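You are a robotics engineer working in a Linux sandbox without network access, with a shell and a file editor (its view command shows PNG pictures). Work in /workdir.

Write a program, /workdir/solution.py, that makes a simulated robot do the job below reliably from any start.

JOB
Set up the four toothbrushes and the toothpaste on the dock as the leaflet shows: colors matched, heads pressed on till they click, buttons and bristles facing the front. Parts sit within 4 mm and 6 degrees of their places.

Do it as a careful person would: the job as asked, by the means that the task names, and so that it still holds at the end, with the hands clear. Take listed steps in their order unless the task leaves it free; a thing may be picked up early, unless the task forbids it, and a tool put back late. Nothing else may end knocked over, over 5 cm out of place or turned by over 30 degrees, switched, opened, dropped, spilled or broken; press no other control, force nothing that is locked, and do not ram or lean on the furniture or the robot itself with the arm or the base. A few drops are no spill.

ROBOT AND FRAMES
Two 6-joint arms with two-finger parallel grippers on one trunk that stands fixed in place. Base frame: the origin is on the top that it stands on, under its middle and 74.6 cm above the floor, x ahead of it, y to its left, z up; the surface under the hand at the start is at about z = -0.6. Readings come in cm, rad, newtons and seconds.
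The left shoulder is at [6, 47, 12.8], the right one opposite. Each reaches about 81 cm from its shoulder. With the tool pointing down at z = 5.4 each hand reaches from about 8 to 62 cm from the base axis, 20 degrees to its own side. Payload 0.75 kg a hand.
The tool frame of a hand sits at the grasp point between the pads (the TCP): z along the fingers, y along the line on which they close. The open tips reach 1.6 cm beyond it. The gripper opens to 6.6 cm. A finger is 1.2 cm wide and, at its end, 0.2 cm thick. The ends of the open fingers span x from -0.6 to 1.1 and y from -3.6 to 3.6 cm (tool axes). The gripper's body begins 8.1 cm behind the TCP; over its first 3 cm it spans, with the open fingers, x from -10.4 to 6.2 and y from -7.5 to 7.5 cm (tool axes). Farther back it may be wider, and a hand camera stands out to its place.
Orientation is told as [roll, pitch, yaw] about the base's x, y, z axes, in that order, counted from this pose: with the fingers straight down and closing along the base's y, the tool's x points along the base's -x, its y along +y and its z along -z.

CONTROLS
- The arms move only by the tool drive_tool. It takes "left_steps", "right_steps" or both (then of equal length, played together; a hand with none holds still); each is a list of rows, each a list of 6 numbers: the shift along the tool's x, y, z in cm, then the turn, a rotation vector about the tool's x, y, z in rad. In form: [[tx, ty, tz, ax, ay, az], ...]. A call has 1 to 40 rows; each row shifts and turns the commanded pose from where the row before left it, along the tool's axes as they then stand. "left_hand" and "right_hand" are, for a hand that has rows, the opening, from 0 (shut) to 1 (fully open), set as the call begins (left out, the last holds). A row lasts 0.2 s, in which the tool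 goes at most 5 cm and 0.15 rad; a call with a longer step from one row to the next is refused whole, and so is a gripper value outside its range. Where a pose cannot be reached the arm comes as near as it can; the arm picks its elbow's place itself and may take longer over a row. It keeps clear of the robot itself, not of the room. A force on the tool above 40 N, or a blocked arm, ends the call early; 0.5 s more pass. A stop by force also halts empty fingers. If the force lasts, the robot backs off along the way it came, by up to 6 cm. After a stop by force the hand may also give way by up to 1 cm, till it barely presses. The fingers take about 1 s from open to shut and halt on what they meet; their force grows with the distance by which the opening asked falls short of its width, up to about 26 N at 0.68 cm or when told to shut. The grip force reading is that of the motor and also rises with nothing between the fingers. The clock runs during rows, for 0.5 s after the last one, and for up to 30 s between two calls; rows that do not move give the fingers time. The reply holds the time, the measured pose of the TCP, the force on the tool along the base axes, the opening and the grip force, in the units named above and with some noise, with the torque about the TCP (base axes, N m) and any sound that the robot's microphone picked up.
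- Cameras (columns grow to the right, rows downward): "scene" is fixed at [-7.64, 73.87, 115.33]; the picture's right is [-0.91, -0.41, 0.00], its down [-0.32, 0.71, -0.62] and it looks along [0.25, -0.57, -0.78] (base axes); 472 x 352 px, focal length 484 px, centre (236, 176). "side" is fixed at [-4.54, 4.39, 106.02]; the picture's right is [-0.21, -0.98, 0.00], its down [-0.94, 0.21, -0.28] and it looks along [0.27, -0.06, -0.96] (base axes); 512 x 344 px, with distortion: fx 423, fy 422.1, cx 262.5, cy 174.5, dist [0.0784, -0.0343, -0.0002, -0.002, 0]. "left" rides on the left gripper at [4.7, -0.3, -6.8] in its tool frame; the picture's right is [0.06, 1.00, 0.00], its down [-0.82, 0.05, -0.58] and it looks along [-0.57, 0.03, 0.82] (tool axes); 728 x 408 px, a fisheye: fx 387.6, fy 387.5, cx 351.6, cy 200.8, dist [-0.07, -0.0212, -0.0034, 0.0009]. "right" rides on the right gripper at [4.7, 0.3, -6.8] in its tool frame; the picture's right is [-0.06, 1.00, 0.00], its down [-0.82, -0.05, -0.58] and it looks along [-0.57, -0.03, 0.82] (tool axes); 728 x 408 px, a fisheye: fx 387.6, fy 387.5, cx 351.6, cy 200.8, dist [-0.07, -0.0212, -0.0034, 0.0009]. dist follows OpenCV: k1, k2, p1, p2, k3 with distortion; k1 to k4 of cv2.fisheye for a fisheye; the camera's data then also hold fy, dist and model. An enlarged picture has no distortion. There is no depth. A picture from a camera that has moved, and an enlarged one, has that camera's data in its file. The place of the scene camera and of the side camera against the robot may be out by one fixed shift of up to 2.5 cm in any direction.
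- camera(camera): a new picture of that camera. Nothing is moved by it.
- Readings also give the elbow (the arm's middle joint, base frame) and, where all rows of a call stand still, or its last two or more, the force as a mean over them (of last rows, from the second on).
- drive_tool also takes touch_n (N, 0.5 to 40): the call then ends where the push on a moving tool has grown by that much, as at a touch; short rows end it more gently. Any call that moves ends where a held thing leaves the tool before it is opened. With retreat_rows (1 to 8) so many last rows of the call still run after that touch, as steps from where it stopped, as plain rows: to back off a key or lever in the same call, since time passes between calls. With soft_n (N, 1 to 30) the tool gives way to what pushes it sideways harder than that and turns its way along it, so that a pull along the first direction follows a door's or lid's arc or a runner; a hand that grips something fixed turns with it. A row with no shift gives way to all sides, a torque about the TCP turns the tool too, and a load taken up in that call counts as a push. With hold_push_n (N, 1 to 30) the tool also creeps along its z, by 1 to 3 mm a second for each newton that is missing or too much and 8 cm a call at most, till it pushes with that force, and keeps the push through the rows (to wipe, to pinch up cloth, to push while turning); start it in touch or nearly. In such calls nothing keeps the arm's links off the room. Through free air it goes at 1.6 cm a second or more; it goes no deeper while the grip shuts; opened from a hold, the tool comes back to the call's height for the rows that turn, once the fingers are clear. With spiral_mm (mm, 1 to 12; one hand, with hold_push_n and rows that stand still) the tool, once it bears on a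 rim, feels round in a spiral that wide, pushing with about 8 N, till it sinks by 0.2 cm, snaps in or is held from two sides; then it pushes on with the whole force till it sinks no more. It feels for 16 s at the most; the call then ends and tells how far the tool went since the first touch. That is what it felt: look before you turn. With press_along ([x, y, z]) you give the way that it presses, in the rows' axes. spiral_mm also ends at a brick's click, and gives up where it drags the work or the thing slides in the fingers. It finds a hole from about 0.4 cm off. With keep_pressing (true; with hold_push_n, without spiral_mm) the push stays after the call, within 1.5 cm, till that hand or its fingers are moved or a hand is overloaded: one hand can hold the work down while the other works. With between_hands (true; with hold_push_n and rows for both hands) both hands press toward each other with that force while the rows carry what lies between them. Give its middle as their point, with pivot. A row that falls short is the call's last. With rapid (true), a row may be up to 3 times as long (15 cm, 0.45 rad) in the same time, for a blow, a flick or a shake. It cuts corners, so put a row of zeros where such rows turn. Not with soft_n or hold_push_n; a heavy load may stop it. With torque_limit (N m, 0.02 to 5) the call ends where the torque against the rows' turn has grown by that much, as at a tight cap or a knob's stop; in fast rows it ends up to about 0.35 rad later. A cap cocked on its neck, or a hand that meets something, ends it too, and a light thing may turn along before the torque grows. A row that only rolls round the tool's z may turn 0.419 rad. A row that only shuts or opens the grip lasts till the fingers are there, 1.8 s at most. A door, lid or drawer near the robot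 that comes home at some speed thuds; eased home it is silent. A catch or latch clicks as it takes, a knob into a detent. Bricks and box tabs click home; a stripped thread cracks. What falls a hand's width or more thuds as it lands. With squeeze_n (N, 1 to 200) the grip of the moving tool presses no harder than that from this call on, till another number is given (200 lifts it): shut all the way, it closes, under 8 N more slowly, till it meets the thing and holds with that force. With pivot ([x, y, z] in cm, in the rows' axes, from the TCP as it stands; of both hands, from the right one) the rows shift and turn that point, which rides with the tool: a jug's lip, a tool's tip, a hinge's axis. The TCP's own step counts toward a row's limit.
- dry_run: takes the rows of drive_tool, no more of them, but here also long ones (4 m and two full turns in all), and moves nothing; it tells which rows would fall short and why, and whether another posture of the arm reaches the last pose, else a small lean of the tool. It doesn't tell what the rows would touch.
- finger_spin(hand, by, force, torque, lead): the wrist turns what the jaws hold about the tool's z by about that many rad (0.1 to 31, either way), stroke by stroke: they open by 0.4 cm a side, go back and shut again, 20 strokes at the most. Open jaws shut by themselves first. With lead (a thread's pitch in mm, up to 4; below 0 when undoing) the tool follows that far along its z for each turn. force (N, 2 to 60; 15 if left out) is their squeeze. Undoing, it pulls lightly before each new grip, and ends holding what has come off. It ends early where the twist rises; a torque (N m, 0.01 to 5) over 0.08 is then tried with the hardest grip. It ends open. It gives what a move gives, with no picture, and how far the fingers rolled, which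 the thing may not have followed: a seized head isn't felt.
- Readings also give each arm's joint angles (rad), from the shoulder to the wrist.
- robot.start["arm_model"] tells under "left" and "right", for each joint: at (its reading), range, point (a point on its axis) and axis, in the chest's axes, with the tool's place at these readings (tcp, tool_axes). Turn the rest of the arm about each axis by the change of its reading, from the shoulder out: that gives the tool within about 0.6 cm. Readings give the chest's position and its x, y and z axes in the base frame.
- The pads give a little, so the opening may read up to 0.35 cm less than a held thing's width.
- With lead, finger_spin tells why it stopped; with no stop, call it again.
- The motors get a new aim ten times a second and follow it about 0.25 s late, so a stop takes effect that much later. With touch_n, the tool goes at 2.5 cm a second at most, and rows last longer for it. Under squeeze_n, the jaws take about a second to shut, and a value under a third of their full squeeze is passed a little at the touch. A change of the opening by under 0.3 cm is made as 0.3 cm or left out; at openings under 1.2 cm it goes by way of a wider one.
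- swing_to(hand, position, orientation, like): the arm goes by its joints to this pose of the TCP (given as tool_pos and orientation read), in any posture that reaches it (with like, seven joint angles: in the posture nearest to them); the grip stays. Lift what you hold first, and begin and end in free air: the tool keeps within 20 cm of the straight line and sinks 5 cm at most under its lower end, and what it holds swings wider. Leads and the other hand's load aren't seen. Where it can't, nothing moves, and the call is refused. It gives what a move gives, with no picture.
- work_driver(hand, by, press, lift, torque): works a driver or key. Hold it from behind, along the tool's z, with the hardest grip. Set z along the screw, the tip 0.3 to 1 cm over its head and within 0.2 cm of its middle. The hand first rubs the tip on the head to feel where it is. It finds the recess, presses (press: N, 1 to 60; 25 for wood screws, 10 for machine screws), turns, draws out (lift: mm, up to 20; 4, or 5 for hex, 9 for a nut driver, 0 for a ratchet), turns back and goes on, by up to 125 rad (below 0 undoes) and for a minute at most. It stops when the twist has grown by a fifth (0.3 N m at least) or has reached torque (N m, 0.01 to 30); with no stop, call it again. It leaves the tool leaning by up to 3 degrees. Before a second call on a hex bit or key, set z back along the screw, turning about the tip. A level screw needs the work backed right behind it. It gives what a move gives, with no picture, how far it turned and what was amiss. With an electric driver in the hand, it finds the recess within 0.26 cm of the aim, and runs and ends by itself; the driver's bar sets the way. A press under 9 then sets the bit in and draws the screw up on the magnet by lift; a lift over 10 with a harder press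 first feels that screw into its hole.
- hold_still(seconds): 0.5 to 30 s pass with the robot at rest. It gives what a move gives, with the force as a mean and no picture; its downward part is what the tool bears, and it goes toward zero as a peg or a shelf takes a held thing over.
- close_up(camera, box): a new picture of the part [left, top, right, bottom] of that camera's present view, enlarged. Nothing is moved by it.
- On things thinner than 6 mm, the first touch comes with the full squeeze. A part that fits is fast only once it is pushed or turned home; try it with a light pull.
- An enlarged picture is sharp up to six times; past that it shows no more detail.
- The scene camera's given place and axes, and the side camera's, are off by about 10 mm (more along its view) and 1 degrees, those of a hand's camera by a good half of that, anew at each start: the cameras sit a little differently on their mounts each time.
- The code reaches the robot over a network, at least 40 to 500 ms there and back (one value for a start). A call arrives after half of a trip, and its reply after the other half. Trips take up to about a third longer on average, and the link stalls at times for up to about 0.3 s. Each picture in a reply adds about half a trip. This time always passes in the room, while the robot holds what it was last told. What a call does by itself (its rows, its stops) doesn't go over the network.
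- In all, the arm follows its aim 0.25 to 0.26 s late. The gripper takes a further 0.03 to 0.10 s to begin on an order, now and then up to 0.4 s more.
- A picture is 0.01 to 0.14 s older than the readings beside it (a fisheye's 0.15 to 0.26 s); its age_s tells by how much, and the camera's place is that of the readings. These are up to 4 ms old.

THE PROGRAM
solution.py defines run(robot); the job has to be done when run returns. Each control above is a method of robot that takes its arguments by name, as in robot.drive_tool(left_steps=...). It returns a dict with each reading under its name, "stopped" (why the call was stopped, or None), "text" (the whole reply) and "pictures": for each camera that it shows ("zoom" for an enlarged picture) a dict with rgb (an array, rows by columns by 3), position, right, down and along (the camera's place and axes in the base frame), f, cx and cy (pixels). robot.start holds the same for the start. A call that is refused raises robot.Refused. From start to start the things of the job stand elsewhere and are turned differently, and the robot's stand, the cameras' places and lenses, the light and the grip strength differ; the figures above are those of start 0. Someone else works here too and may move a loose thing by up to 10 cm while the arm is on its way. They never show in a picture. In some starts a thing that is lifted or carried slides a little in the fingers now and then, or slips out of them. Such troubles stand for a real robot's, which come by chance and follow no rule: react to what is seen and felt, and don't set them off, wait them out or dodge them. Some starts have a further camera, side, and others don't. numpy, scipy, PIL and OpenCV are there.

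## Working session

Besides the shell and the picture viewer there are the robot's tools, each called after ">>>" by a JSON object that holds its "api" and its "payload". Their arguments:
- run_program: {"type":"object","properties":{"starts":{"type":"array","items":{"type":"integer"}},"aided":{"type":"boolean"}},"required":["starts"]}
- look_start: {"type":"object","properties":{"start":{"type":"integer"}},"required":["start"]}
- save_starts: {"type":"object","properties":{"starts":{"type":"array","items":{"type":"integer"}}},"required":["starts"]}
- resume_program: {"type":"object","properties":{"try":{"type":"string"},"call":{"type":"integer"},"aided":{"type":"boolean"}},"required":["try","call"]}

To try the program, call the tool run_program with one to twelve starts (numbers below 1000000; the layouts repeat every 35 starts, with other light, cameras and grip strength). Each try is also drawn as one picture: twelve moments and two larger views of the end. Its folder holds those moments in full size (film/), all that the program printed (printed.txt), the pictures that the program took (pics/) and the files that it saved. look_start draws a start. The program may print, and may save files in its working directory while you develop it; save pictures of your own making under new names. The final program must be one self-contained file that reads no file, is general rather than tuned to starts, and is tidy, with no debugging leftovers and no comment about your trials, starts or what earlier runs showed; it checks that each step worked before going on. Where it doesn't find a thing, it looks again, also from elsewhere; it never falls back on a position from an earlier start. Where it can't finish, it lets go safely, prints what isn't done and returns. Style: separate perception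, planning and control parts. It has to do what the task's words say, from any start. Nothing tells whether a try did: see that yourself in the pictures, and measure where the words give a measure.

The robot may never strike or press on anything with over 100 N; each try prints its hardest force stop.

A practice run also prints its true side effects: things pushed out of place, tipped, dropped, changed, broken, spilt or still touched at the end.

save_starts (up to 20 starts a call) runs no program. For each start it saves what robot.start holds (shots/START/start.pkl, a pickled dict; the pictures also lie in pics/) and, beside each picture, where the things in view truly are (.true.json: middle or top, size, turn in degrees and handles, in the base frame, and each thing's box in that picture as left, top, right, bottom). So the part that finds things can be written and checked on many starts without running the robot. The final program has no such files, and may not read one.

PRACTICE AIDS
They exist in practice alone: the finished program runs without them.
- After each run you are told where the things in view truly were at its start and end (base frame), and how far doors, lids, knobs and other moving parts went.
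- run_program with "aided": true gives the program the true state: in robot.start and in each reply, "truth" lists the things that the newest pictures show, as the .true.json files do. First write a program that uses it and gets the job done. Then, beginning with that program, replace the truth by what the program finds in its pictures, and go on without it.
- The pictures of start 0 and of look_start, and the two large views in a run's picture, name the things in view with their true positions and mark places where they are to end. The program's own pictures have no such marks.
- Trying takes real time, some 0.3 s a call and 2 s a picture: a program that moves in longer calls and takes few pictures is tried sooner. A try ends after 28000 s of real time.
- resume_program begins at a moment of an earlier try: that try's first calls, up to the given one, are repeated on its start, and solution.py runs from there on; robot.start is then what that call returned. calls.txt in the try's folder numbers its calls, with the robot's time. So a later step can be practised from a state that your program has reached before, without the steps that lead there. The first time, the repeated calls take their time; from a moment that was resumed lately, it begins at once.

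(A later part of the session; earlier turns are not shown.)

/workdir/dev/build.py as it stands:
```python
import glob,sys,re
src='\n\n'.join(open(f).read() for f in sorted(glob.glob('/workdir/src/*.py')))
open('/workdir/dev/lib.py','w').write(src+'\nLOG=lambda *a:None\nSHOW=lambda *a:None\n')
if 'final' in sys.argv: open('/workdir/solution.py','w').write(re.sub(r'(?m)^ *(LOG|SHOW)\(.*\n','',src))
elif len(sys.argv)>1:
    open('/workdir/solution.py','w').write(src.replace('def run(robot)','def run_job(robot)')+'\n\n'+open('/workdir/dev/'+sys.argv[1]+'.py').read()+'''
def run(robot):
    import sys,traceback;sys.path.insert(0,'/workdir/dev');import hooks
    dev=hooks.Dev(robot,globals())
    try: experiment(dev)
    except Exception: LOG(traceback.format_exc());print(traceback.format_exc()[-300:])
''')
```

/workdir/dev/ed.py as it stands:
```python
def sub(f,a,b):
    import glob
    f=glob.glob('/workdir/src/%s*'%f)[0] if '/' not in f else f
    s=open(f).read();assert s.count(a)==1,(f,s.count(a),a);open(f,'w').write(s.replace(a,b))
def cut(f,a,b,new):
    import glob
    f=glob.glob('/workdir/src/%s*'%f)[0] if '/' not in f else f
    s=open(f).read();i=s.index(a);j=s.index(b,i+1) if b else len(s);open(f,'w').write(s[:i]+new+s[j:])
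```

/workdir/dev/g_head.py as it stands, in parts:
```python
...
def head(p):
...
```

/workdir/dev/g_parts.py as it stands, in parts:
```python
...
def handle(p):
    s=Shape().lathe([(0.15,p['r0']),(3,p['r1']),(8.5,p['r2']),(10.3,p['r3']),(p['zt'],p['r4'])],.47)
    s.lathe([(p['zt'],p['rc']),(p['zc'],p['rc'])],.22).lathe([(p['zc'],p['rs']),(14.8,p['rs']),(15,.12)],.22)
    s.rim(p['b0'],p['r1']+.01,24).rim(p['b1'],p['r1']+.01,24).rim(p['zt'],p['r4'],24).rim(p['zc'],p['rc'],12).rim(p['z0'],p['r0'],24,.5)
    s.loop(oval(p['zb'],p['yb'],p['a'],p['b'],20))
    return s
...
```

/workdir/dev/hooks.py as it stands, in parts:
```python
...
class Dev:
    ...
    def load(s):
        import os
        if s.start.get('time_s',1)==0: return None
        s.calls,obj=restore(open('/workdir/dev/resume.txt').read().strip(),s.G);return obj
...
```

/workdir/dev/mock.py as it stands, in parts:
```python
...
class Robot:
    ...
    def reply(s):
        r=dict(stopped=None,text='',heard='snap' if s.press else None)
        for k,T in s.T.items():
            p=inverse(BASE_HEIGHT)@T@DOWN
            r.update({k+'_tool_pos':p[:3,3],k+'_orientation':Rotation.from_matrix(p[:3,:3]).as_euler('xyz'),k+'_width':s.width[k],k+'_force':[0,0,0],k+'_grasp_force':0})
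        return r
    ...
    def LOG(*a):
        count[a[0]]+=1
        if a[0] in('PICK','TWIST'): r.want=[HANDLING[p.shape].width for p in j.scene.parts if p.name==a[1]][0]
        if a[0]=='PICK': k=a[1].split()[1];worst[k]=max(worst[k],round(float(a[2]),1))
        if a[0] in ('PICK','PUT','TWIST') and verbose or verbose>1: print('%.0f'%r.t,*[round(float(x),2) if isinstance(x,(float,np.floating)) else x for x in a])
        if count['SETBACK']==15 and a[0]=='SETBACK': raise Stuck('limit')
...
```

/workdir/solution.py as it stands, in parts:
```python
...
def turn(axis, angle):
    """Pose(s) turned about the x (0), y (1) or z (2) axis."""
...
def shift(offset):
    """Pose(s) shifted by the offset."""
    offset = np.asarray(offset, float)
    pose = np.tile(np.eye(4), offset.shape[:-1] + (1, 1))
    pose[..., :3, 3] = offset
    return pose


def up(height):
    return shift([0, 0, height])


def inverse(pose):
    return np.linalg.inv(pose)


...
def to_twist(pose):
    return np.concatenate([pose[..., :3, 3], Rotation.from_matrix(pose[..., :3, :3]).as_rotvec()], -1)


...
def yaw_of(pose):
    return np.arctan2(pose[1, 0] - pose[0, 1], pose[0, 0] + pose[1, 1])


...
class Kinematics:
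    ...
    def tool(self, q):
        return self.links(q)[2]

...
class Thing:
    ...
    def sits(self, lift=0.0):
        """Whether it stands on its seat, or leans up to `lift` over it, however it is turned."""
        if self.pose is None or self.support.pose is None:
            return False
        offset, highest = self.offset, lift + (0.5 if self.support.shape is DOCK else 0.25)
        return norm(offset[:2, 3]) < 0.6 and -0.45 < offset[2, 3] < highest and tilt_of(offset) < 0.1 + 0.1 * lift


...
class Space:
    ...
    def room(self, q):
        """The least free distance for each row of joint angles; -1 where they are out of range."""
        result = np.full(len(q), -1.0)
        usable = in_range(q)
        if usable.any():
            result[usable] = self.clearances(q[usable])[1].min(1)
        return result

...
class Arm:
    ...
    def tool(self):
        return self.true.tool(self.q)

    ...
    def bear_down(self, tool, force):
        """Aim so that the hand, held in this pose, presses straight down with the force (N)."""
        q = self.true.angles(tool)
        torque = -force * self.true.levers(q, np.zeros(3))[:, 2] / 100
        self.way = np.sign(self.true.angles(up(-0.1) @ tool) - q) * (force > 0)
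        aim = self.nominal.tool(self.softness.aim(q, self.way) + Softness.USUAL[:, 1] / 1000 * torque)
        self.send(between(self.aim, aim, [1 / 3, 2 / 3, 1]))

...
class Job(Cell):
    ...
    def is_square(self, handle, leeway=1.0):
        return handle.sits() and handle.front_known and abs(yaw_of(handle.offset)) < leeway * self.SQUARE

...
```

View /workdir/runs/058_start157/film.png

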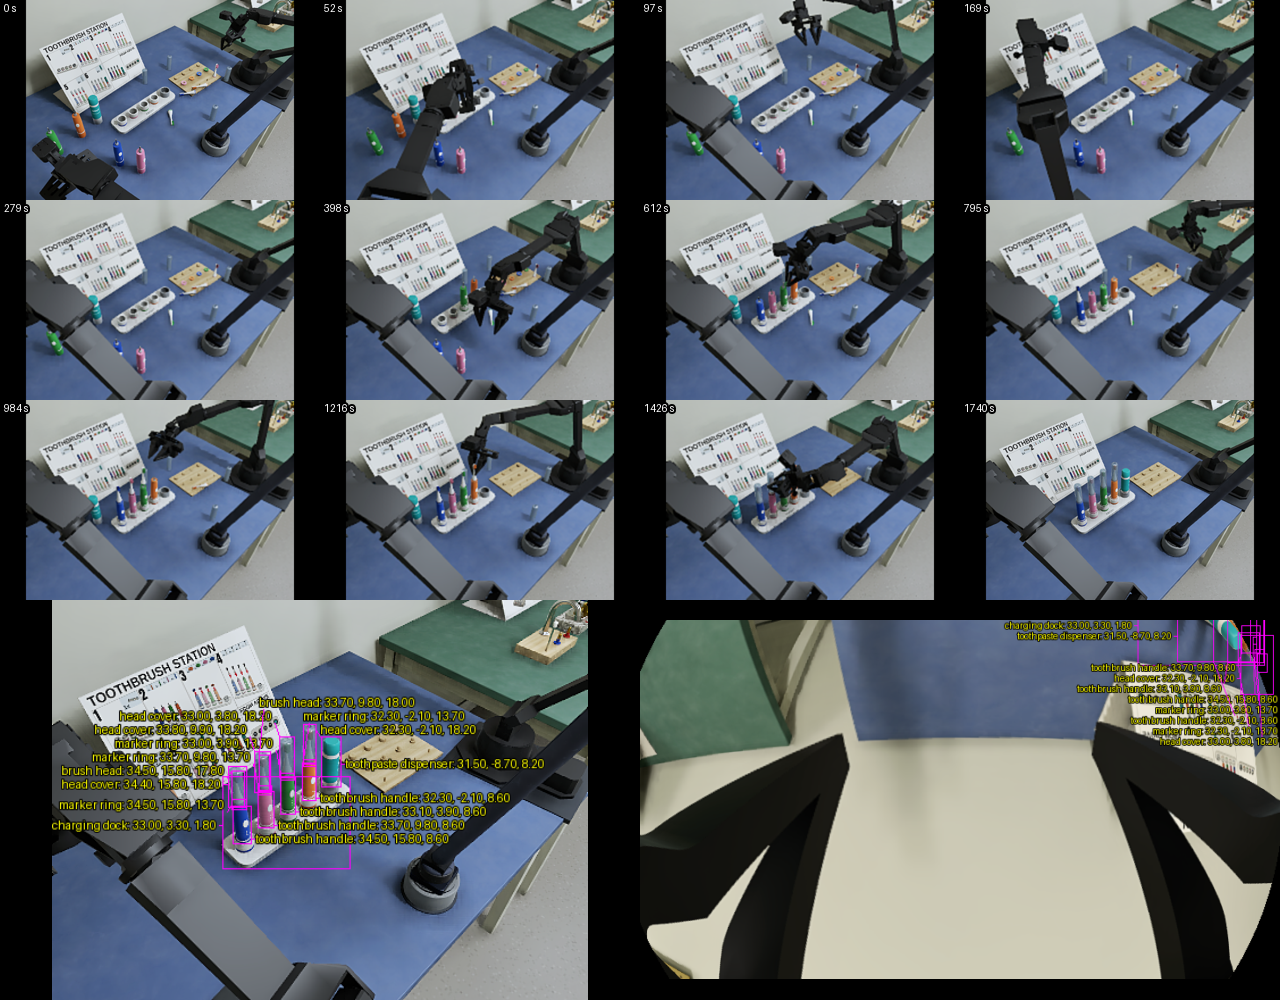

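```bash
cd /workdir; cat > /tmp/t3.py <<'EOF'
import glob,pickle,numpy as np
for d in sorted(glob.glob('runs/055_*')):
    seen={}
    for f in sorted(glob.glob(d+'/v*.pkl'))[-25:]:
        t=pickle.load(open(f,'rb'))[2]
        dock=[x for x in t if 'dock' in x['name']]
        if dock:
            z=dock[0]['centre'][2]
            out=[(round(x['centre'][2]-z,2)) for x in t if 'brush head' in x['name']]
            seen[tuple(out)]=1
    print(d,list(seen))
print(t[-1])
EOF
python3 /tmp/t3.py; grep -h -A9 "TWIST blue head.* True z" runs/055_start153/log.txt | head -0; grep -h "  press" runs/055_start153/log.txt runs/055_start149/log.txt| cut -c1-150
```

```text
runs/055_start133 [(16.1, 16.0)]
runs/055_start140 [(16.0, 16.1)]
runs/055_start144 [(16.0, 16.0)]
runs/055_start145 [(16.0, 16.0)]
runs/055_start146 [(16.0, 16.0)]
runs/055_start147 [(16.0, 16.0)]
runs/055_start148 [(16.1, 16.1)]
runs/055_start149 [(16.0, 16.1)]
runs/055_start150 [(16.0, 16.0)]
runs/055_start151 [(16.0, 16.0)]
runs/055_start152 [(16.0, 16.0)]
runs/055_start153 [(16.0, 16.0)]
{'name': 'brush head', 'centre': [16.0, 8.4, 17.3], 'size': [2.0, 2.0, 7.6], 'yaw': -43.0, 'tilt': 0, 'foot_top_z': [13.5, 21.1]}
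 476  892.1    58   press 6 [-0.025 -0.006 -0.136  0.005  0.    -0.003] [1.2, -3.6, 8.9] 1.0 None
 477  893.4    58   press 12 [-0.032  0.039 -0.4    0.008  0.002 -0.001] [-0.6, -1.6, 9.4] 1.0 None
 478  894.7    58   press 16 [-0.013  0.05  -0.788  0.016  0.002 -0.001] [2.1, -3.3, 12.4] 1.0 None
 479  896.0    58   press 20 [-0.016 -0.008 -0.922  0.005  0.006 -0.004] [0.5, -2.1, 15.8] 1.0 None
 480  897.3    58   press 23 [ 0.032 -0.028 -0.972  0.006  0.004  0.001] [2.3, -3.0, 20.9] 1.0 None
 481  898.6    58   press 26 [ 0.029 -0.037 -1.021  0.002  0.004 -0.002] [1.2, -1.1, 24.5] 1.0 None
 482  899.9    58   press 29 [ 0.022  0.039 -1.224  0.003  0.005 -0.001] [2.0, -3.3, 22.4] 1.0 None
 483  901.2    58   press 32 [ 0.03   0.123 -1.481  0.009  0.004 -0.006] [-0.1, -1.4, 23.3] 1.0 snap
 549 1038.7    63   press 6 [ 0.005 -0.011 -0.269 -0.001  0.001 -0.001] [1.0, 3.6, 10.3] 0.97 None
 550 1040.0    63   press 12 [-0.048 -0.076 -0.804 -0.013  0.003  0.001] [0.6, 1.8, 9.3] 0.97 None
 551 1041.3    63   press 16 [-0.067  0.046 -1.023 -0.001  0.004  0.003] [2.7, 8.4, 18.4] 0.97 None
 552 1042.6    63   press 20 [-0.009  0.003 -1.194 -0.005  0.001  0.006] [0.7, 0.8, 15.9] 0.97 None
 553 1043.9    63   press 23 [-0.017 -0.08  -1.505 -0.005 -0.001  0.005] [-1.8, -5.9, 15.2] 0.97 snap
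 609 1135.2    67   press 6 [ 0.009  0.008 -0.214 -0.002 -0.001  0.004] [-0.7, -4.3, 4.4] 0.99 None
 610 1136.5    67   press 12 [-0.02  -0.081 -0.832 -0.012  0.001  0.002] [0.5, -1.4, 8.8] 0.99 None
 611 1137.8    67   press 16 [-0.053  0.007 -0.974 -0.007 -0.     0.003] [-0.4, 0.1, 14.9] 0.99 None
 612 1139.1    67   press 20 [-0.    -0.024 -1.161 -0.004  0.002  0.002] [1.1, 5.7, 19.2] 0.99 None
 613 1140.4    67   press 23 [-0.08  -0.101 -1.512 -0.011  0.001  0.001] [1.5, 3.4, 20.8] 0.97 snap
 656 1204.8    70   press 6 [ 0.054 -0.018 -0.257  0.    -0.     0.001] [2.7, 2.6, 8.7] 0.99 None
 657 1206.1    70   press 12 [-0.017 -0.089 -0.852 -0.009  0.004  0.003] [1.3, 1.6, 8.5] 0.99 None
 658 1207.5    70   press 16 [ 0.02   0.049 -1.078 -0.001  0.    -0.002] [5.5, 7.0, 17.8] 0.99 None
 659 1208.8    70   press 20 [ 0.022 -0.011 -1.524 -0.001  0.001  0.003] [3.6, 5.2, 18.1] 0.99 snap
 499  924.0    58   press 6 [-0.021  0.003 -0.392  0.002  0.001 -0.001] [2.1, -4.0, 7.5] 0.96 None
 500  925.4    58   press 12 [-0.005  0.001 -0.853  0.007  0.005  0.003] [-1.7, -0.2, 8.4] 0.96 None
 501  926.7    58   press 16 [ 0.05   0.015 -1.025  0.002 -0.001  0.002] [2.0, -3.3, 14.9] 0.96 None
 502  928.1    58   press 20 [ 0.006  0.041 -1.363  0.005  0.003  0.001] [0.3, -3.2, 15.8] 0.96 None
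 503  929.4    58   press 23 [ 0.05  -0.016 -1.543  0.003  0.    -0.   ] [2.3, -4.0, 21.7] 0.96 snap
 552 1018.1    61   press 6 [-0.052 -0.029 -0.074 -0.003  0.002  0.005] [-0.7, 1.2, 4.0] 1.2 None
 553 1019.4    61   press 12 [-0.036 -0.038 -0.394  0.002  0.004  0.002] [0.6, -0.8, 8.1] 1.2 None
 554 1020.8    61   press 16 [-0.022 -0.014 -0.835  0.007  0.003  0.003] [1.5, -2.6, 11.3] 1.2 None
 555 1022.1    61   press 20 [ 0.029 -0.061 -1.034  0.001  0.001  0.   ] [2.4, -7.1, 18.8] 1.2 None
 556 1023.5    61   press 23 [-0.016 -0.019 -1.431  0.001  0.002 -0.001] [1.9, -4.9, 16.7] 1.2 snap
 610 1116.1    64   press 6 [-0.074 -0.107 -0.124 -0.005  0.001  0.001] [7.9, 18.2, 6.7] 0.98 None
 611 1117.4    64   press 12 [-0.095 -0.226 -0.235 -0.006  0.    -0.   ] [2.3, 7.6, 5.6] 0.98 None
 612 1118.8    64   press 16 [-0.153 -0.314 -0.439 -0.011  0.005  0.001] [0.8, 0.5, 5.7] 0.98 None
 613 1120.1    64   press 20 [-0.203 -0.45  -0.786 -0.02   0.008  0.001] [-5.6, -10.7, 2.8] 0.98 None
 614 1121.4    64   press 23 [-0.155 -0.351 -0.833 -0.016  0.005  0.002] [0.5, 5.3, 12.8] 0.98 None
 615 1122.8    64   press 26 [-0.003 -0.196 -1.446 -0.021  0.004 -0.004] [1.7, 2.8, 20.1] 0.98 snap
 660 1202.3    67   press 6 [-0.087 -0.026 -0.144 -0.004 -0.     0.002] [1.9, 2.6, 8.5] 0.98 None
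 661 1203.6    67   press 12 [-0.088 -0.044 -0.817 -0.013  0.008  0.004] [-1.4, -2.5, 6.5] 0.98 None
 662 1205.0    67   press 16 [-0.016  0.049 -1.021 -0.001  0.006 -0.002] [6.2, 8.5, 18.7] 0.98 None
 663 1206.3    67   press 20 [ 0.004  0.01  -1.499 -0.008  0.009  0.003] [-0.3, 0.8, 15.3] 0.98 snap
```

```bash
cd /workdir; cat > /tmp/e2.py <<'EOF'
from ed import sub,cut
cut('90','''        """Press the held head down harder''','''    def shake_down''','''        """Press the held head down harder and harder till it clicks, and then the last of the way."""
        for force in (6, 12, 16, 20, 23, 26, 29, 32, 35):
            arm.bear_down(up(arm.tool[2, 3] - tool[2, 3]) @ tool, force)
            LOG('  press', force, to_twist(shift(-tool[:3, 3]) @ arm.tool @ inverse(tool) @ shift(tool[:3, 3])), arm.reply[arm.side + '_force'], arm.width, arm.reply.get('heard'))
            if arm.load.clicked or arm.tool[2, 3] < tool[2, 3] - 2:
                break
        if arm.load.clicked:
            arm.bear_down(up(arm.tool[2, 3] - tool[2, 3]) @ tool, min(force, 22))
        arm.bear_down(arm.tool, 0)

''')
sub('90','''        return handle.sits() and handle.front_known and abs(yaw_of(handle.offset)) < leeway * self.SQUARE
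''','''        """Whether a handle faces the front; one whose seat is turned to make up for its head has less room."""
        return (handle.sits() and handle.front_known
                and abs(yaw_of(handle.offset)) + abs(yaw_of(handle.seat)) / 2 < leeway * self.SQUARE)
''')
sub('90','self.SQUARE * (1.6 + head.tries / 20)','self.SQUARE * (1.25 + head.tries / 20)')
sub('90','turn(2, -0.4 * head.skew)','turn(2, -head.skew / 2)')
sub('90','head.done, handle.done = True, self.is_square(handle)','head.done, handle.done = True, self.is_square(handle, 1.2)')
EOF
PYTHONPATH=dev python3 /tmp/e2.py && python3 dev/build.py && python3 dev/mock.py '055_start14[89]' && python3 dev/build.py final && python3 dev/lint.py; cp solution.py dev/solution_059.py; rm -rf dev/src_059; cp -r src dev/src_059; df -h /workdir | tail -1
```

```text
blue: button +0 deg, bristles +0 deg, clicked
pink: button +0 deg, bristles -0 deg, clicked
green: button +0 deg, bristles +0 deg, clicked
orange: button +0 deg, bristles +0 deg, clicked
All parts are in their places.
055_start148 sim 942 cpu 20 {'PICK': 18, 'TWIST': 5, 'SETBACK': 0} {'handle': 1.5, 'ring': 1.0, 'head': 3.6, 'cover': 3.6, 'toothpaste': 0.6} []
blue: button -0 deg, bristles +0 deg, clicked
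pink: button -0 deg, bristles -0 deg, clicked
green: button -0 deg, bristles -0 deg, clicked
orange: button -0 deg, bristles -0 deg, clicked
All parts are in their places.
055_start149 sim 1017 cpu 19 {'PICK': 20, 'TWIST': 6, 'SETBACK': 0} {'handle': 0.5, 'ring': 4.1, 'head': 6.3, 'cover': 4.9, 'toothpaste': 0.4} []
unused top ['run'] twice []
unused attrs set()
unused methods []
long path 31
2478 lines; over 120: [] []
/dev/vda        252G   14G   68G  18% /
```

>>> {"api": "run_program", "payload": {"starts": [167,168,169,170,171,172,173,174,175,176,177,179]}}

```text
start 167: the program ran to its end; ended at 1518 s after 919 calls; force stops 0; side effects: none; picture: runs/059_start167/film.png
truly, at the start (base frame, cm): charging dock middle [28.8, -1.7, 1.2], turned 103.0 degrees; toothbrush handle middle [19.4, 26.4, 6.6], turned -92.0 degrees; marker ring middle [38.3, -32.8, 0.9], turned -75.0 degrees; head cover middle [60.0, -20.1, 3.3], turned -33.0 degrees; toothbrush handle middle [9.1, 19.5, 6.6], turned -56.0 degrees; marker ring middle [35.5, -22.1, 0.9], turned -75.0 degrees; head cover middle [14.1, -4.9, 3.3], turned 4.0 degrees; toothbrush handle middle [19.8, 32.4, 6.6], turned -80.0 degrees; marker ring middle [39.7, -38.1, 0.9], turned -75.0 degrees; head cover middle [40.5, 2.1, 3.3], turned 151.0 degrees; toothbrush handle middle [26.1, 28.5, 6.6], turned -55.0 degrees; marker ring middle [36.9, -27.5, 0.9], turned -75.0 degrees; head cover middle [45.9, -49.6, 3.3], turned -108.0 degrees; toothpaste dispenser middle [36.9, 23.9, 6.2], turned 17.0 degrees; brush head middle [30.5, -24.7, 0.7], turned -137.0 degrees; brush head middle [34.4, -39.5, 3.7], turned -75.0 degrees
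truly, at the end (base frame, cm): charging dock middle [28.8, -1.7, 1.2], turned 103.0 degrees; toothbrush handle middle [31.7, -13.9, 8.0], turned 103.0 degrees; marker ring middle [31.7, -13.9, 13.1], turned -116.0 degrees; head cover middle [27.6, 3.7, 17.6], turned -54.0 degrees; toothbrush handle middle [30.2, -8.0, 8.0], turned 102.0 degrees; marker ring middle [30.3, -8.0, 13.1], turned 136.0 degrees; head cover middle [31.7, -13.9, 17.6], turned -58.0 degrees; toothbrush handle middle [29.0, -2.2, 8.0], turned 103.0 degrees; marker ring middle [29.0, -2.1, 13.1], turned 163.0 degrees; head cover middle [30.2, -8.0, 17.6], turned -166.0 degrees; toothbrush handle middle [27.7, 3.7, 8.0], turned 101.0 degrees; marker ring middle [27.7, 3.8, 13.1], turned 166.0 degrees; head cover middle [29.0, -2.1, 17.6], turned 70.0 degrees; toothpaste dispenser middle [26.1, 10.3, 7.6], turned 0.0 degrees; brush head middle [31.6, -13.9, 17.2], turned 103.0 degrees; brush head middle [30.2, -8.0, 17.2], turned 102.0 degrees
Trying anew: the green head has swung in the fingers
Trying anew: the clear cover has moved
blue: button +1 deg, bristles +1 deg, clicked
pink: button -1 deg, bristles -1 deg, clicked
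green: button -0 deg, bristles +0 deg, clicked
orange: button -4 deg, bristles -3 deg, clicked
Not done: orange handle

start 168: the program ran to its end; ended at 1708 s after 818 calls; force stops 0; side effects: none; picture: runs/059_start168/film.png
truly, at the start (base frame, cm): charging dock middle [34.5, 1.4, 1.8], turned -101.0 degrees; toothbrush handle middle [24.2, 26.7, 7.2], turned -129.0 degrees; marker ring middle [26.3, -30.5, 1.5], turned -101.0 degrees; head cover middle [27.9, 12.8, 3.9], turned -14.0 degrees; toothbrush handle middle [32.7, 23.0, 7.2], turned -113.0 degrees; marker ring middle [28.3, -19.7, 1.5], turned -101.0 degrees; head cover middle [40.4, -13.8, 3.9], turned -11.0 degrees; toothbrush handle middle [53.9, 33.4, 7.2], turned -123.0 degrees; marker ring middle [25.2, -35.9, 1.5], turned -101.0 degrees; head cover middle [12.3, -9.5, 3.9], turned -156.0 degrees; toothbrush handle middle [45.5, 14.9, 7.2], turned -78.0 degrees; marker ring middle [27.3, -25.1, 1.5], turned -101.0 degrees; head cover middle [40.3, -23.4, 3.9], turned -117.0 degrees; toothpaste dispenser middle [17.3, 20.6, 6.8], turned -163.0 degrees; brush head middle [21.1, -25.2, 1.3], turned -175.0 degrees; brush head middle [19.8, -34.9, 4.3], turned -101.0 degrees
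truly, at the end (base frame, cm): charging dock middle [34.5, 1.4, 1.8], turned -101.0 degrees; toothbrush handle middle [37.0, 13.6, 8.6], turned -101.0 degrees; marker ring middle [37.0, 13.6, 13.7], turned -153.0 degrees; head cover middle [35.8, 7.7, 18.2], turned 64.0 degrees; toothbrush handle middle [35.8, 7.8, 8.6], turned -99.0 degrees; marker ring middle [35.8, 7.8, 13.7], turned -1.0 degrees; head cover middle [37.1, 13.6, 18.2], turned 118.0 degrees; toothbrush handle middle [34.6, 1.8, 8.6], turned -101.0 degrees; marker ring middle [34.6, 1.8, 13.7], turned -132.0 degrees; head cover middle [34.6, 1.8, 18.2], turned -110.0 degrees; toothbrush handle middle [33.5, -4.0, 8.6], turned -100.0 degrees; marker ring middle [33.5, -4.0, 13.7], turned -143.0 degrees; head cover middle [33.4, -4.0, 18.2], turned 1.0 degrees; toothpaste dispenser middle [32.1, -10.6, 8.2], turned -135.0 degrees; brush head middle [37.0, 13.6, 17.8], turned -102.0 degrees; brush head middle [35.8, 7.8, 17.8], turned -99.0 degrees
Trying anew: no posture serves
blue: button -0 deg, bristles -1 deg, clicked
pink: button +1 deg, bristles +2 deg, clicked
green: button -1 deg, bristles +1 deg, clicked
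orange: button -0 deg, bristles +0 deg, clicked
All parts are in their places.

start 169: the program ran to its end; ended at 1515 s after 890 calls; force stops 0; side effects: none; picture: runs/059_start169/film.png
truly, at the start (base frame, cm): charging dock middle [21.4, 4.5, 1.4], turned -19.0 degrees; toothbrush handle middle [19.2, 32.7, 6.8], turned -69.0 degrees; marker ring middle [37.8, -31.5, 1.0], turned -77.0 degrees; head cover middle [39.6, -46.3, 3.5], turned -159.0 degrees; toothbrush handle middle [22.0, 21.2, 6.8], turned -74.0 degrees; marker ring middle [35.3, -20.8, 1.0], turned -77.0 degrees; head cover middle [20.4, -12.9, 3.5], turned 12.0 degrees; toothbrush handle middle [36.3, 37.0, 6.8], turned -47.0 degrees; marker ring middle [39.0, -36.8, 1.0], turned -77.0 degrees; head cover middle [16.8, -39.5, 3.5], turned 79.0 degrees; toothbrush handle middle [31.7, 33.1, 6.8], turned -72.0 degrees; marker ring middle [36.6, -26.1, 1.0], turned -77.0 degrees; head cover middle [26.7, -11.3, 3.5], turned -3.0 degrees; toothpaste dispenser middle [40.0, 28.8, 6.4], turned -156.0 degrees; brush head middle [27.8, -23.3, 0.5], turned -179.0 degrees; brush head middle [33.7, -38.1, 3.9], turned -77.0 degrees
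truly, at the end (base frame, cm): charging dock middle [21.4, 4.5, 1.4], turned -19.0 degrees; toothbrush handle middle [9.7, 8.6, 8.2], turned -19.0 degrees; marker ring middle [9.6, 8.6, 13.2], turned 117.0 degrees; head cover middle [26.6, 2.8, 17.8], turned 16.0 degrees; toothbrush handle middle [15.3, 6.6, 8.2], turned -19.0 degrees; marker ring middle [15.3, 6.7, 13.2], turned -125.0 degrees; head cover middle [15.4, 6.7, 17.8], turned -101.0 degrees; toothbrush handle middle [21.0, 4.7, 8.2], turned -20.0 degrees; marker ring middle [21.0, 4.7, 13.2], turned 145.0 degrees; head cover middle [21.0, 4.7, 17.8], turned 32.0 degrees; toothbrush handle middle [26.6, 2.8, 8.2], turned -18.0 degrees; marker ring middle [26.6, 2.7, 13.2], turned 74.0 degrees; head cover middle [9.7, 8.6, 17.8], turned -1.0 degrees; toothpaste dispenser middle [33.0, 0.6, 7.8], turned 16.0 degrees; brush head middle [9.7, 8.6, 17.4], turned -17.0 degrees; brush head middle [15.3, 6.6, 17.4], turned -21.0 degrees
Trying anew: something is in the way of the fingers
Trying anew: the orange head is not where it was
Trying anew: there is no place to put the load
blue: button +1 deg, bristles +0 deg, clicked
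pink: button +1 deg, bristles -2 deg, clicked
green: button +0 deg, bristles -2 deg, clicked
orange: button +1 deg, bristles +1 deg, clicked
All parts are in their places.

start 170: the program ran to its end; ended at 1417 s after 891 calls; force stops 0; side effects: none; picture: runs/059_start170/film.png
truly, at the start (base frame, cm): charging dock middle [34.2, 2.6, 1.9], turned -96.0 degrees; toothbrush handle middle [24.3, 29.8, 7.3], turned -90.0 degrees; marker ring middle [25.8, -31.0, 1.5], turned -93.0 degrees; head cover middle [40.6, -11.8, 4.0], turned -1.0 degrees; toothbrush handle middle [29.2, 24.3, 7.3], turned -100.0 degrees; marker ring middle [26.3, -20.0, 1.5], turned -93.0 degrees; head cover middle [19.3, 0.5, 4.0], turned 48.0 degrees; toothbrush handle middle [53.2, 31.8, 7.3], turned -73.0 degrees; marker ring middle [25.5, -36.5, 1.5], turned -93.0 degrees; head cover middle [41.9, -24.0, 4.0], turned 21.0 degrees; toothbrush handle middle [35.7, 28.2, 7.3], turned -132.0 degrees; marker ring middle [26.1, -25.5, 1.5], turned -93.0 degrees; head cover middle [42.6, -35.2, 4.0], turned -35.0 degrees; toothpaste dispenser middle [21.7, 16.4, 6.9], turned 41.0 degrees; brush head middle [21.8, -25.8, 1.3], turned 108.0 degrees; brush head middle [18.7, -42.4, 0.9], turned -61.0 degrees
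truly, at the end (base frame, cm): charging dock middle [34.2, 2.6, 1.9], turned -96.0 degrees; toothbrush handle middle [35.5, 15.1, 8.7], turned -95.0 degrees; marker ring middle [35.4, 15.1, 13.7], turned -150.0 degrees; head cover middle [34.9, 9.0, 18.3], turned 78.0 degrees; toothbrush handle middle [34.9, 9.1, 8.7], turned -97.0 degrees; marker ring middle [34.9, 9.0, 13.7], turned -161.0 degrees; head cover middle [35.4, 15.1, 18.3], turned 110.0 degrees; toothbrush handle middle [34.3, 3.2, 8.7], turned -92.0 degrees; marker ring middle [34.3, 3.2, 13.7], turned -165.0 degrees; head cover middle [33.6, -2.9, 18.3], turned -35.0 degrees; toothbrush handle middle [33.6, -2.9, 8.7], turned -96.0 degrees; marker ring middle [33.7, -2.9, 13.7], turned 151.0 degrees; head cover middle [34.3, 3.1, 18.3], turned -129.0 degrees; toothpaste dispenser middle [33.0, -9.5, 8.3], turned 62.0 degrees; brush head middle [35.5, 15.1, 17.9], turned -95.0 degrees; brush head middle [34.9, 9.1, 17.9], turned -95.0 degrees
Trying anew: no posture serves
blue: button -0 deg, bristles +1 deg, clicked
pink: button -2 deg, bristles -0 deg, clicked
green: button +2 deg, bristles +1 deg, clicked
orange: button -0 deg, bristles -1 deg, clicked
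All parts are in their places.

start 171: the program ran to its end; ended at 1767 s after 889 calls; force stops 0; side effects: none; picture: runs/059_start171/film.png
truly, at the start (base frame, cm): charging dock middle [34.0, 15.8, 1.7], turned -78.0 degrees; toothbrush handle middle [18.0, 27.0, 7.1], turned -81.0 degrees; marker ring middle [37.7, -21.5, 1.3], turned -64.0 degrees; head cover middle [48.8, -4.7, 3.8], turned -126.0 degrees; toothbrush handle middle [25.3, 35.7, 7.1], turned -104.0 degrees; marker ring middle [32.9, -11.6, 1.3], turned -64.0 degrees; head cover middle [43.7, 8.5, 3.8], turned -82.0 degrees; toothbrush handle middle [30.7, 46.6, 7.1], turned -108.0 degrees; marker ring middle [40.1, -26.4, 1.3], turned -64.0 degrees; head cover middle [26.1, 1.2, 3.8], turned 55.0 degrees; toothbrush handle middle [41.0, 27.9, 7.1], turned -88.0 degrees; marker ring middle [35.3, -16.5, 1.3], turned -64.0 degrees; head cover middle [50.4, 1.7, 3.8], turned -88.0 degrees; toothpaste dispenser middle [9.8, 13.8, 6.7], turned -117.0 degrees; brush head middle [27.7, -12.7, 1.0], turned 113.0 degrees; brush head middle [35.2, -28.8, 4.2], turned -64.0 degrees
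truly, at the end (base frame, cm): charging dock middle [34.0, 15.8, 1.7], turned -78.0 degrees; toothbrush handle middle [31.6, 28.0, 8.5], turned -77.0 degrees; marker ring middle [31.5, 28.0, 13.5], turned 108.0 degrees; head cover middle [32.7, 22.1, 18.1], turned -103.0 degrees; toothbrush handle middle [32.8, 22.1, 8.5], turned -78.0 degrees; marker ring middle [32.8, 22.0, 13.5], turned -2.0 degrees; head cover middle [34.0, 16.1, 18.1], turned -38.0 degrees; toothbrush handle middle [34.0, 16.2, 8.5], turned -78.0 degrees; marker ring middle [33.9, 16.2, 13.5], turned -164.0 degrees; head cover middle [31.5, 28.0, 18.1], turned 66.0 degrees; toothbrush handle middle [35.1, 10.4, 8.5], turned -78.0 degrees; marker ring middle [35.1, 10.4, 13.5], turned 46.0 degrees; head cover middle [35.2, 10.4, 18.1], turned -102.0 degrees; toothpaste dispenser middle [36.5, 3.8, 8.1], turned -145.0 degrees; brush head middle [31.6, 28.0, 17.7], turned -77.0 degrees; brush head middle [32.8, 22.1, 17.7], turned -78.0 degrees
Trying anew: no posture serves
blue: button +1 deg, bristles +2 deg, clicked
pink: button +1 deg, bristles -0 deg, clicked
green: button -0 deg, bristles +0 deg, clicked
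orange: button +0 deg, bristles -2 deg, clicked
All parts are in their places.

start 172: the program ran to its end; ended at 1623 s after 1023 calls; force stops 0; side effects: none; picture: runs/059_start172/film.png
truly, at the start (base frame, cm): charging dock middle [31.9, 12.0, 1.1], turned -140.0 degrees; toothbrush handle middle [27.2, 40.8, 6.5], turned -61.0 degrees; marker ring middle [31.1, -28.1, 0.8], turned -93.0 degrees; head cover middle [16.7, -17.1, 3.2], turned 24.0 degrees; toothbrush handle middle [33.0, 30.7, 6.5], turned -118.0 degrees; marker ring middle [31.6, -17.1, 0.8], turned -93.0 degrees; head cover middle [45.8, -26.5, 3.2], turned -146.0 degrees; toothbrush handle middle [45.3, 42.2, 6.5], turned -82.0 degrees; marker ring middle [30.8, -33.6, 0.8], turned -93.0 degrees; head cover middle [48.9, -9.3, 3.2], turned 21.0 degrees; toothbrush handle middle [52.8, 30.9, 6.5], turned -59.0 degrees; marker ring middle [31.4, -22.6, 0.8], turned -93.0 degrees; head cover middle [5.5, -32.7, 3.2], turned -86.0 degrees; toothpaste dispenser middle [23.6, 33.3, 6.1], turned -57.0 degrees; brush head middle [25.9, -22.3, 3.6], turned -93.0 degrees; brush head middle [25.4, -33.3, 3.6], turned -93.0 degrees
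truly, at the end (base frame, cm): charging dock middle [31.9, 12.0, 1.1], turned -140.0 degrees; toothbrush handle middle [41.5, 20.1, 7.9], turned -140.0 degrees; marker ring middle [41.5, 20.1, 13.0], turned -8.0 degrees; head cover middle [36.9, 16.2, 17.5], turned 62.0 degrees; toothbrush handle middle [36.8, 16.3, 7.9], turned -140.0 degrees; marker ring middle [36.9, 16.3, 13.0], turned -113.0 degrees; head cover middle [32.3, 12.4, 17.5], turned -142.0 degrees; toothbrush handle middle [32.3, 12.3, 7.9], turned -141.0 degrees; marker ring middle [32.3, 12.4, 13.0], turned -90.0 degrees; head cover middle [41.4, 20.1, 17.5], turned 152.0 degrees; toothbrush handle middle [27.7, 8.5, 7.9], turned -140.0 degrees; marker ring middle [27.7, 8.6, 13.0], turned -151.0 degrees; head cover middle [27.7, 8.6, 17.5], turned 115.0 degrees; toothpaste dispenser middle [22.6, 4.2, 7.5], turned -127.0 degrees; brush head middle [41.5, 20.1, 17.1], turned -140.0 degrees; brush head middle [36.8, 16.3, 17.2], turned -138.0 degrees
Trying anew: the left arm was stopped: stopped in row 6 (left hand): the held thing left the tool; the commanded pose is now the measured one
Trying anew: no posture serves
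blue: button -1 deg, bristles +2 deg, clicked
pink: button -0 deg, bristles +1 deg, clicked
green: button -0 deg, bristles +0 deg, clicked
orange: button +0 deg, bristles +1 deg, clicked
All parts are in their places.

start 173: the program ran to its end; ended at 1544 s after 936 calls; force stops 0; side effects: none; picture: runs/059_start173/film.png
truly, at the start (base frame, cm): charging dock middle [34.6, 4.0, 1.3], turned -95.0 degrees; toothbrush handle middle [17.6, 28.4, 6.7], turned -67.0 degrees; marker ring middle [28.7, -35.7, 1.0], turned -102.0 degrees; head cover middle [44.5, -11.3, 3.4], turned 100.0 degrees; toothbrush handle middle [22.3, 17.6, 6.7], turned -82.0 degrees; marker ring middle [31.1, -24.9, 1.0], turned -102.0 degrees; head cover middle [20.1, -3.4, 3.4], turned 165.0 degrees; toothbrush handle middle [30.8, 36.0, 6.7], turned -122.0 degrees; marker ring middle [27.6, -41.1, 1.0], turned -102.0 degrees; head cover middle [10.2, -8.3, 3.4], turned 9.0 degrees; toothbrush handle middle [28.1, 24.8, 6.7], turned -127.0 degrees; marker ring middle [29.9, -30.3, 1.0], turned -102.0 degrees; head cover middle [50.1, -34.9, 3.4], turned -17.0 degrees; toothpaste dispenser middle [51.5, 27.9, 6.3], turned -157.0 degrees; brush head middle [25.1, -20.5, 0.4], turned 171.0 degrees; brush head middle [22.0, -38.2, 0.7], turned -129.0 degrees
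truly, at the end (base frame, cm): charging dock middle [34.6, 4.0, 1.3], turned -95.0 degrees; toothbrush handle middle [35.6, 16.5, 8.1], turned -93.0 degrees; marker ring middle [35.6, 16.5, 13.2], turned -158.0 degrees; head cover middle [34.2, -1.5, 17.7], turned 79.0 degrees; toothbrush handle middle [35.1, 10.5, 8.1], turned -94.0 degrees; marker ring middle [35.2, 10.5, 13.2], turned 29.0 degrees; head cover middle [35.1, 10.5, 17.7], turned 172.0 degrees; toothbrush handle middle [34.6, 4.6, 8.1], turned -94.0 degrees; marker ring middle [34.6, 4.6, 13.2], turned -119.0 degrees; head cover middle [35.5, 16.5, 17.7], turned 119.0 degrees; toothbrush handle middle [34.2, -1.5, 8.1], turned -93.0 degrees; marker ring middle [34.1, -1.5, 13.2], turned -6.0 degrees; head cover middle [34.7, 4.5, 17.7], turned -113.0 degrees; toothpaste dispenser middle [33.5, -8.1, 7.7], turned -83.0 degrees; brush head middle [35.6, 16.5, 17.3], turned -94.0 degrees; brush head middle [35.1, 10.5, 17.3], turned -95.0 degrees
Trying anew: there is no place to put the load
blue: button +2 deg, bristles +2 deg, clicked
pink: button +0 deg, bristles -0 deg, clicked
green: button -1 deg, bristles -1 deg, clicked
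orange: button +1 deg, bristles +1 deg, clicked
All parts are in their places.

start 174: the program ran to its end; ended at 2153 s after 1082 calls; force stops 0; side effects: none; picture: runs/059_start174/film.png
truly, at the start (base frame, cm): charging dock middle [30.1, 7.9, 2.0], turned 96.0 degrees; toothbrush handle middle [11.9, 32.3, 7.4], turned -84.0 degrees; marker ring middle [36.9, -32.8, 1.6], turned -86.0 degrees; head cover middle [41.5, 15.4, 4.1], turned -112.0 degrees; toothbrush handle middle [15.4, 27.0, 7.4], turned -56.0 degrees; marker ring middle [36.3, -21.8, 1.6], turned -86.0 degrees; head cover middle [41.4, -8.1, 4.1], turned 101.0 degrees; toothbrush handle middle [21.8, 30.8, 7.4], turned -91.0 degrees; marker ring middle [37.3, -38.3, 1.6], turned -86.0 degrees; head cover middle [53.8, -25.9, 4.1], turned -37.0 degrees; toothbrush handle middle [27.6, 29.0, 7.4], turned -115.0 degrees; marker ring middle [36.6, -27.3, 1.6], turned -86.0 degrees; head cover middle [10.2, -26.6, 4.1], turned 150.0 degrees; toothpaste dispenser middle [49.2, 26.5, 7.0], turned 115.0 degrees; brush head middle [31.1, -27.7, 4.5], turned -86.0 degrees; brush head middle [32.9, -41.6, 1.1], turned -27.0 degrees
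truly, at the end (base frame, cm): charging dock middle [30.1, 7.9, 2.0], turned 96.0 degrees; toothbrush handle middle [31.4, -4.5, 8.8], turned 96.0 degrees; marker ring middle [31.4, -4.5, 13.8], turned -103.0 degrees; head cover middle [30.7, 1.5, 18.4], turned -77.0 degrees; toothbrush handle middle [30.8, 1.5, 8.8], turned 96.0 degrees; marker ring middle [30.8, 1.4, 13.8], turned 149.0 degrees; head cover middle [31.4, -4.5, 18.4], turned 99.0 degrees; toothbrush handle middle [30.2, 7.4, 8.8], turned 93.0 degrees; marker ring middle [30.2, 7.4, 13.8], turned -124.0 degrees; head cover middle [30.2, 7.4, 18.4], turned 23.0 degrees; toothbrush handle middle [29.6, 13.4, 8.8], turned 94.0 degrees; marker ring middle [29.6, 13.4, 13.8], turned 158.0 degrees; head cover middle [29.5, 13.4, 18.4], turned 128.0 degrees; toothpaste dispenser middle [28.9, 20.1, 8.4], turned 100.0 degrees; brush head middle [31.4, -4.5, 18.0], turned 95.0 degrees; brush head middle [30.8, 1.5, 18.0], turned 96.0 degrees
blue: button +1 deg, bristles +1 deg, clicked
pink: button -0 deg, bristles -1 deg, clicked
green: button -3 deg, bristles -3 deg, clicked
orange: button -2 deg, bristles -0 deg, clicked
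All parts are in their places.

start 175: the program ran to its end; ended at 1424 s after 888 calls; force stops 0; side effects: none; picture: runs/059_start175/film.png
truly, at the start (base frame, cm): charging dock middle [31.5, 2.5, 1.9], turned -102.0 degrees; toothbrush handle middle [16.7, 20.8, 7.3], turned -98.0 degrees; marker ring middle [29.2, -30.6, 1.6], turned -90.0 degrees; head cover middle [43.3, -22.2, 4.0], turned 163.0 degrees; toothbrush handle middle [25.1, 27.3, 7.3], turned -61.0 degrees; marker ring middle [29.1, -19.6, 1.6], turned -90.0 degrees; head cover middle [30.1, -45.7, 4.0], turned -96.0 degrees; toothbrush handle middle [38.7, 41.4, 7.3], turned -101.0 degrees; marker ring middle [29.2, -36.1, 1.6], turned -90.0 degrees; head cover middle [7.4, -30.9, 4.0], turned -145.0 degrees; toothbrush handle middle [25.4, 33.6, 7.3], turned -94.0 degrees; marker ring middle [29.2, -25.1, 1.6], turned -90.0 degrees; head cover middle [17.6, -5.9, 4.0], turned 34.0 degrees; toothpaste dispenser middle [36.5, 28.1, 6.9], turned -177.0 degrees; brush head middle [21.8, -24.8, 1.1], turned -77.0 degrees; brush head middle [23.7, -36.2, 4.4], turned -90.0 degrees
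truly, at the end (base frame, cm): charging dock middle [31.5, 2.5, 1.9], turned -102.0 degrees; toothbrush handle middle [34.0, 14.7, 8.7], turned -101.0 degrees; marker ring middle [34.1, 14.7, 13.8], turned -169.0 degrees; head cover middle [31.7, 2.9, 18.3], turned 58.0 degrees; toothbrush handle middle [32.8, 8.9, 8.7], turned -101.0 degrees; marker ring middle [32.8, 8.9, 13.8], turned -173.0 degrees; head cover middle [32.8, 8.8, 18.3], turned 173.0 degrees; toothbrush handle middle [31.6, 3.0, 8.7], turned -101.0 degrees; marker ring middle [31.6, 3.0, 13.8], turned 178.0 degrees; head cover middle [30.4, -2.8, 18.3], turned 105.0 degrees; toothbrush handle middle [30.4, -2.9, 8.7], turned -101.0 degrees; marker ring middle [30.5, -2.9, 13.8], turned -133.0 degrees; head cover middle [34.1, 14.7, 18.3], turned 81.0 degrees; toothpaste dispenser middle [29.1, -9.4, 8.3], turned -78.0 degrees; brush head middle [34.0, 14.7, 17.9], turned -102.0 degrees; brush head middle [32.8, 8.9, 18.0], turned -101.0 degrees
blue: button +0 deg, bristles -1 deg, clicked
pink: button +0 deg, bristles +0 deg, clicked
green: button -1 deg, bristles -1 deg, clicked
orange: button +1 deg, bristles +0 deg, clicked
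All parts are in their places.

start 176: the program ran to its end; ended at 1392 s after 882 calls; force stops 0; side effects: none; picture: runs/059_start176/film.png
truly, at the start (base frame, cm): charging dock middle [33.5, 3.6, 1.8], turned -82.0 degrees; toothbrush handle middle [22.3, 33.5, 7.2], turned -112.0 degrees; marker ring middle [37.2, -30.5, 1.4], turned -82.0 degrees; head cover middle [20.0, -7.3, 3.9], turned 3.0 degrees; toothbrush handle middle [29.7, 23.2, 7.2], turned -77.0 degrees; marker ring middle [35.7, -19.6, 1.4], turned -82.0 degrees; head cover middle [54.6, -38.6, 3.9], turned -155.0 degrees; toothbrush handle middle [32.8, 38.6, 7.2], turned -78.0 degrees; marker ring middle [37.9, -36.0, 1.4], turned -82.0 degrees; head cover middle [53.3, -20.7, 3.9], turned 103.0 degrees; toothbrush handle middle [39.8, 31.4, 7.2], turned -98.0 degrees; marker ring middle [36.4, -25.1, 1.4], turned -82.0 degrees; head cover middle [46.9, -44.4, 3.9], turned 5.0 degrees; toothpaste dispenser middle [38.0, 39.2, 6.8], turned 86.0 degrees; brush head middle [29.5, -17.5, 0.9], turned -32.0 degrees; brush head middle [32.5, -36.7, 4.3], turned -82.0 degrees
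truly, at the end (base frame, cm): charging dock middle [33.5, 3.6, 1.8], turned -82.0 degrees; toothbrush handle middle [31.7, 15.9, 8.6], turned -82.0 degrees; marker ring middle [31.7, 16.0, 13.6], turned 26.0 degrees; head cover middle [31.8, 15.9, 18.2], turned 67.0 degrees; toothbrush handle middle [32.6, 10.0, 8.6], turned -82.0 degrees; marker ring middle [32.6, 10.0, 13.6], turned -134.0 degrees; head cover middle [33.4, 4.1, 18.2], turned -72.0 degrees; toothbrush handle middle [33.4, 4.1, 8.6], turned -81.0 degrees; marker ring middle [33.3, 4.1, 13.6], turned 116.0 degrees; head cover middle [34.2, -1.8, 18.2], turned 162.0 degrees; toothbrush handle middle [34.2, -1.9, 8.6], turned -82.0 degrees; marker ring middle [34.2, -1.9, 13.6], turned -116.0 degrees; head cover middle [32.6, 10.0, 18.2], turned -55.0 degrees; toothpaste dispenser middle [35.1, -8.6, 8.2], turned 173.0 degrees; brush head middle [31.7, 15.9, 17.8], turned -84.0 degrees; brush head middle [32.6, 10.0, 17.8], turned -83.0 degrees
Trying anew: the left arm cannot reach there
blue: button -1 deg, bristles -2 deg, clicked
pink: button -0 deg, bristles -0 deg, clicked
green: button +1 deg, bristles +1 deg, clicked
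orange: button +0 deg, bristles -1 deg, clicked
All parts are in their places.

start 177: the program ran to its end; ended at 2011 s after 1087 calls; force stops 0; side effects: none; picture: runs/059_start177/film.png
truly, at the start (base frame, cm): charging dock middle [33.1, 7.0, 1.7], turned -49.0 degrees; toothbrush handle middle [19.4, 25.6, 7.1], turned -56.0 degrees; marker ring middle [32.2, -31.0, 1.4], turned -90.0 degrees; head cover middle [16.5, -32.6, 3.8], turned -74.0 degrees; toothbrush handle middle [13.6, 21.7, 7.1], turned -119.0 degrees; marker ring middle [32.2, -20.0, 1.4], turned -90.0 degrees; head cover middle [36.0, -46.0, 3.8], turned 147.0 degrees; toothbrush handle middle [21.2, 32.0, 7.1], turned -120.0 degrees; marker ring middle [32.2, -36.5, 1.4], turned -90.0 degrees; head cover middle [13.5, -19.7, 3.8], turned -153.0 degrees; toothbrush handle middle [39.1, 25.9, 7.1], turned -52.0 degrees; marker ring middle [32.2, -25.5, 1.4], turned -90.0 degrees; head cover middle [41.4, -15.6, 3.8], turned 154.0 degrees; toothpaste dispenser middle [47.2, 30.2, 6.7], turned 23.0 degrees; brush head middle [26.7, -25.5, 4.2], turned -90.0 degrees; brush head middle [25.1, -35.2, 1.2], turned -12.0 degrees
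truly, at the end (base frame, cm): charging dock middle [33.1, 7.0, 1.7], turned -49.0 degrees; toothbrush handle middle [24.9, 16.5, 8.5], turned -49.0 degrees; marker ring middle [25.0, 16.4, 13.6], turned 173.0 degrees; head cover middle [28.8, 11.9, 18.1], turned 173.0 degrees; toothbrush handle middle [28.9, 11.9, 8.5], turned -50.0 degrees; marker ring middle [28.9, 12.0, 13.6], turned 30.0 degrees; head cover middle [36.7, 2.8, 18.1], turned 129.0 degrees; toothbrush handle middle [32.7, 7.4, 8.5], turned -50.0 degrees; marker ring middle [32.7, 7.4, 13.6], turned 89.0 degrees; head cover middle [24.9, 16.4, 18.1], turned -171.0 degrees; toothbrush handle middle [36.7, 2.8, 8.5], turned -50.0 degrees; marker ring middle [36.6, 2.8, 13.6], turned 159.0 degrees; head cover middle [32.7, 7.4, 18.1], turned 93.0 degrees; toothpaste dispenser middle [41.0, -2.2, 8.1], turned -16.0 degrees; brush head middle [24.9, 16.5, 17.8], turned -50.0 degrees; brush head middle [28.9, 11.9, 17.7], turned -49.0 degrees
blue: button +2 deg, bristles +2 deg, clicked
pink: button -0 deg, bristles -1 deg, clicked
green: button -1 deg, bristles -2 deg, clicked
orange: button +0 deg, bristles -0 deg, clicked
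All parts are in their places.

start 179: the program ran to its end; ended at 1751 s after 894 calls; force stops 0; side effects: none; picture: runs/059_start179/film.png
truly, at the start (base frame, cm): charging dock middle [29.3, 1.3, 2.1], turned 67.0 degrees; toothbrush handle middle [19.4, 30.6, 7.5], turned -104.0 degrees; marker ring middle [28.6, -30.9, 1.7], turned -96.0 degrees; head cover middle [16.3, -38.2, 4.2], turned -94.0 degrees; toothbrush handle middle [15.1, 18.4, 7.5], turned -80.0 degrees; marker ring middle [29.9, -19.9, 1.7], turned -96.0 degrees; head cover middle [47.7, -41.5, 4.2], turned 71.0 degrees; toothbrush handle middle [25.3, 27.9, 7.5], turned -126.0 degrees; marker ring middle [28.0, -36.3, 1.7], turned -96.0 degrees; head cover middle [3.8, -16.2, 4.2], turned -83.0 degrees; toothbrush handle middle [31.2, 30.5, 7.5], turned -60.0 degrees; marker ring middle [29.2, -25.4, 1.7], turned -96.0 degrees; head cover middle [35.6, -50.6, 4.2], turned 105.0 degrees; toothpaste dispenser middle [51.4, 25.0, 7.1], turned -87.0 degrees; brush head middle [23.8, -24.8, 4.6], turned -96.0 degrees; brush head middle [30.5, -44.9, 0.7], turned 134.0 degrees
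truly, at the end (base frame, cm): charging dock middle [29.3, 1.3, 2.1], turned 67.0 degrees; toothbrush handle middle [24.3, -10.1, 8.9], turned 67.0 degrees; head cover middle [26.8, -4.6, 18.5], turned 76.0 degrees; toothbrush handle middle [26.7, -4.6, 8.9], turned 65.0 degrees; head cover middle [29.1, 0.9, 18.5], turned 31.0 degrees; toothbrush handle middle [29.2, 0.9, 8.9], turned 66.0 degrees; head cover middle [31.4, 6.4, 18.5], turned -47.0 degrees; toothbrush handle middle [31.5, 6.4, 8.9], turned 68.0 degrees; head cover middle [24.4, -10.1, 18.5], turned 86.0 degrees; toothpaste dispenser middle [34.2, 12.5, 8.5], turned -110.0 degrees; brush head middle [24.3, -10.1, 18.1], turned 68.0 degrees; brush head middle [26.7, -4.6, 18.1], turned 65.0 degrees; brush head middle [29.2, 0.9, 18.1], turned 66.0 degrees; brush head middle [31.5, 6.4, 18.1], turned 68.0 degrees; peg board middle [28.8, -28.4, 1.0], turned -95.0 degrees
blue: button +1 deg, bristles +1 deg, clicked
pink: button -2 deg, bristles -1 deg, clicked
green: button -0 deg, bristles -1 deg, clicked
orange: button +1 deg, bristles +0 deg, clicked
All parts are in their places.
```

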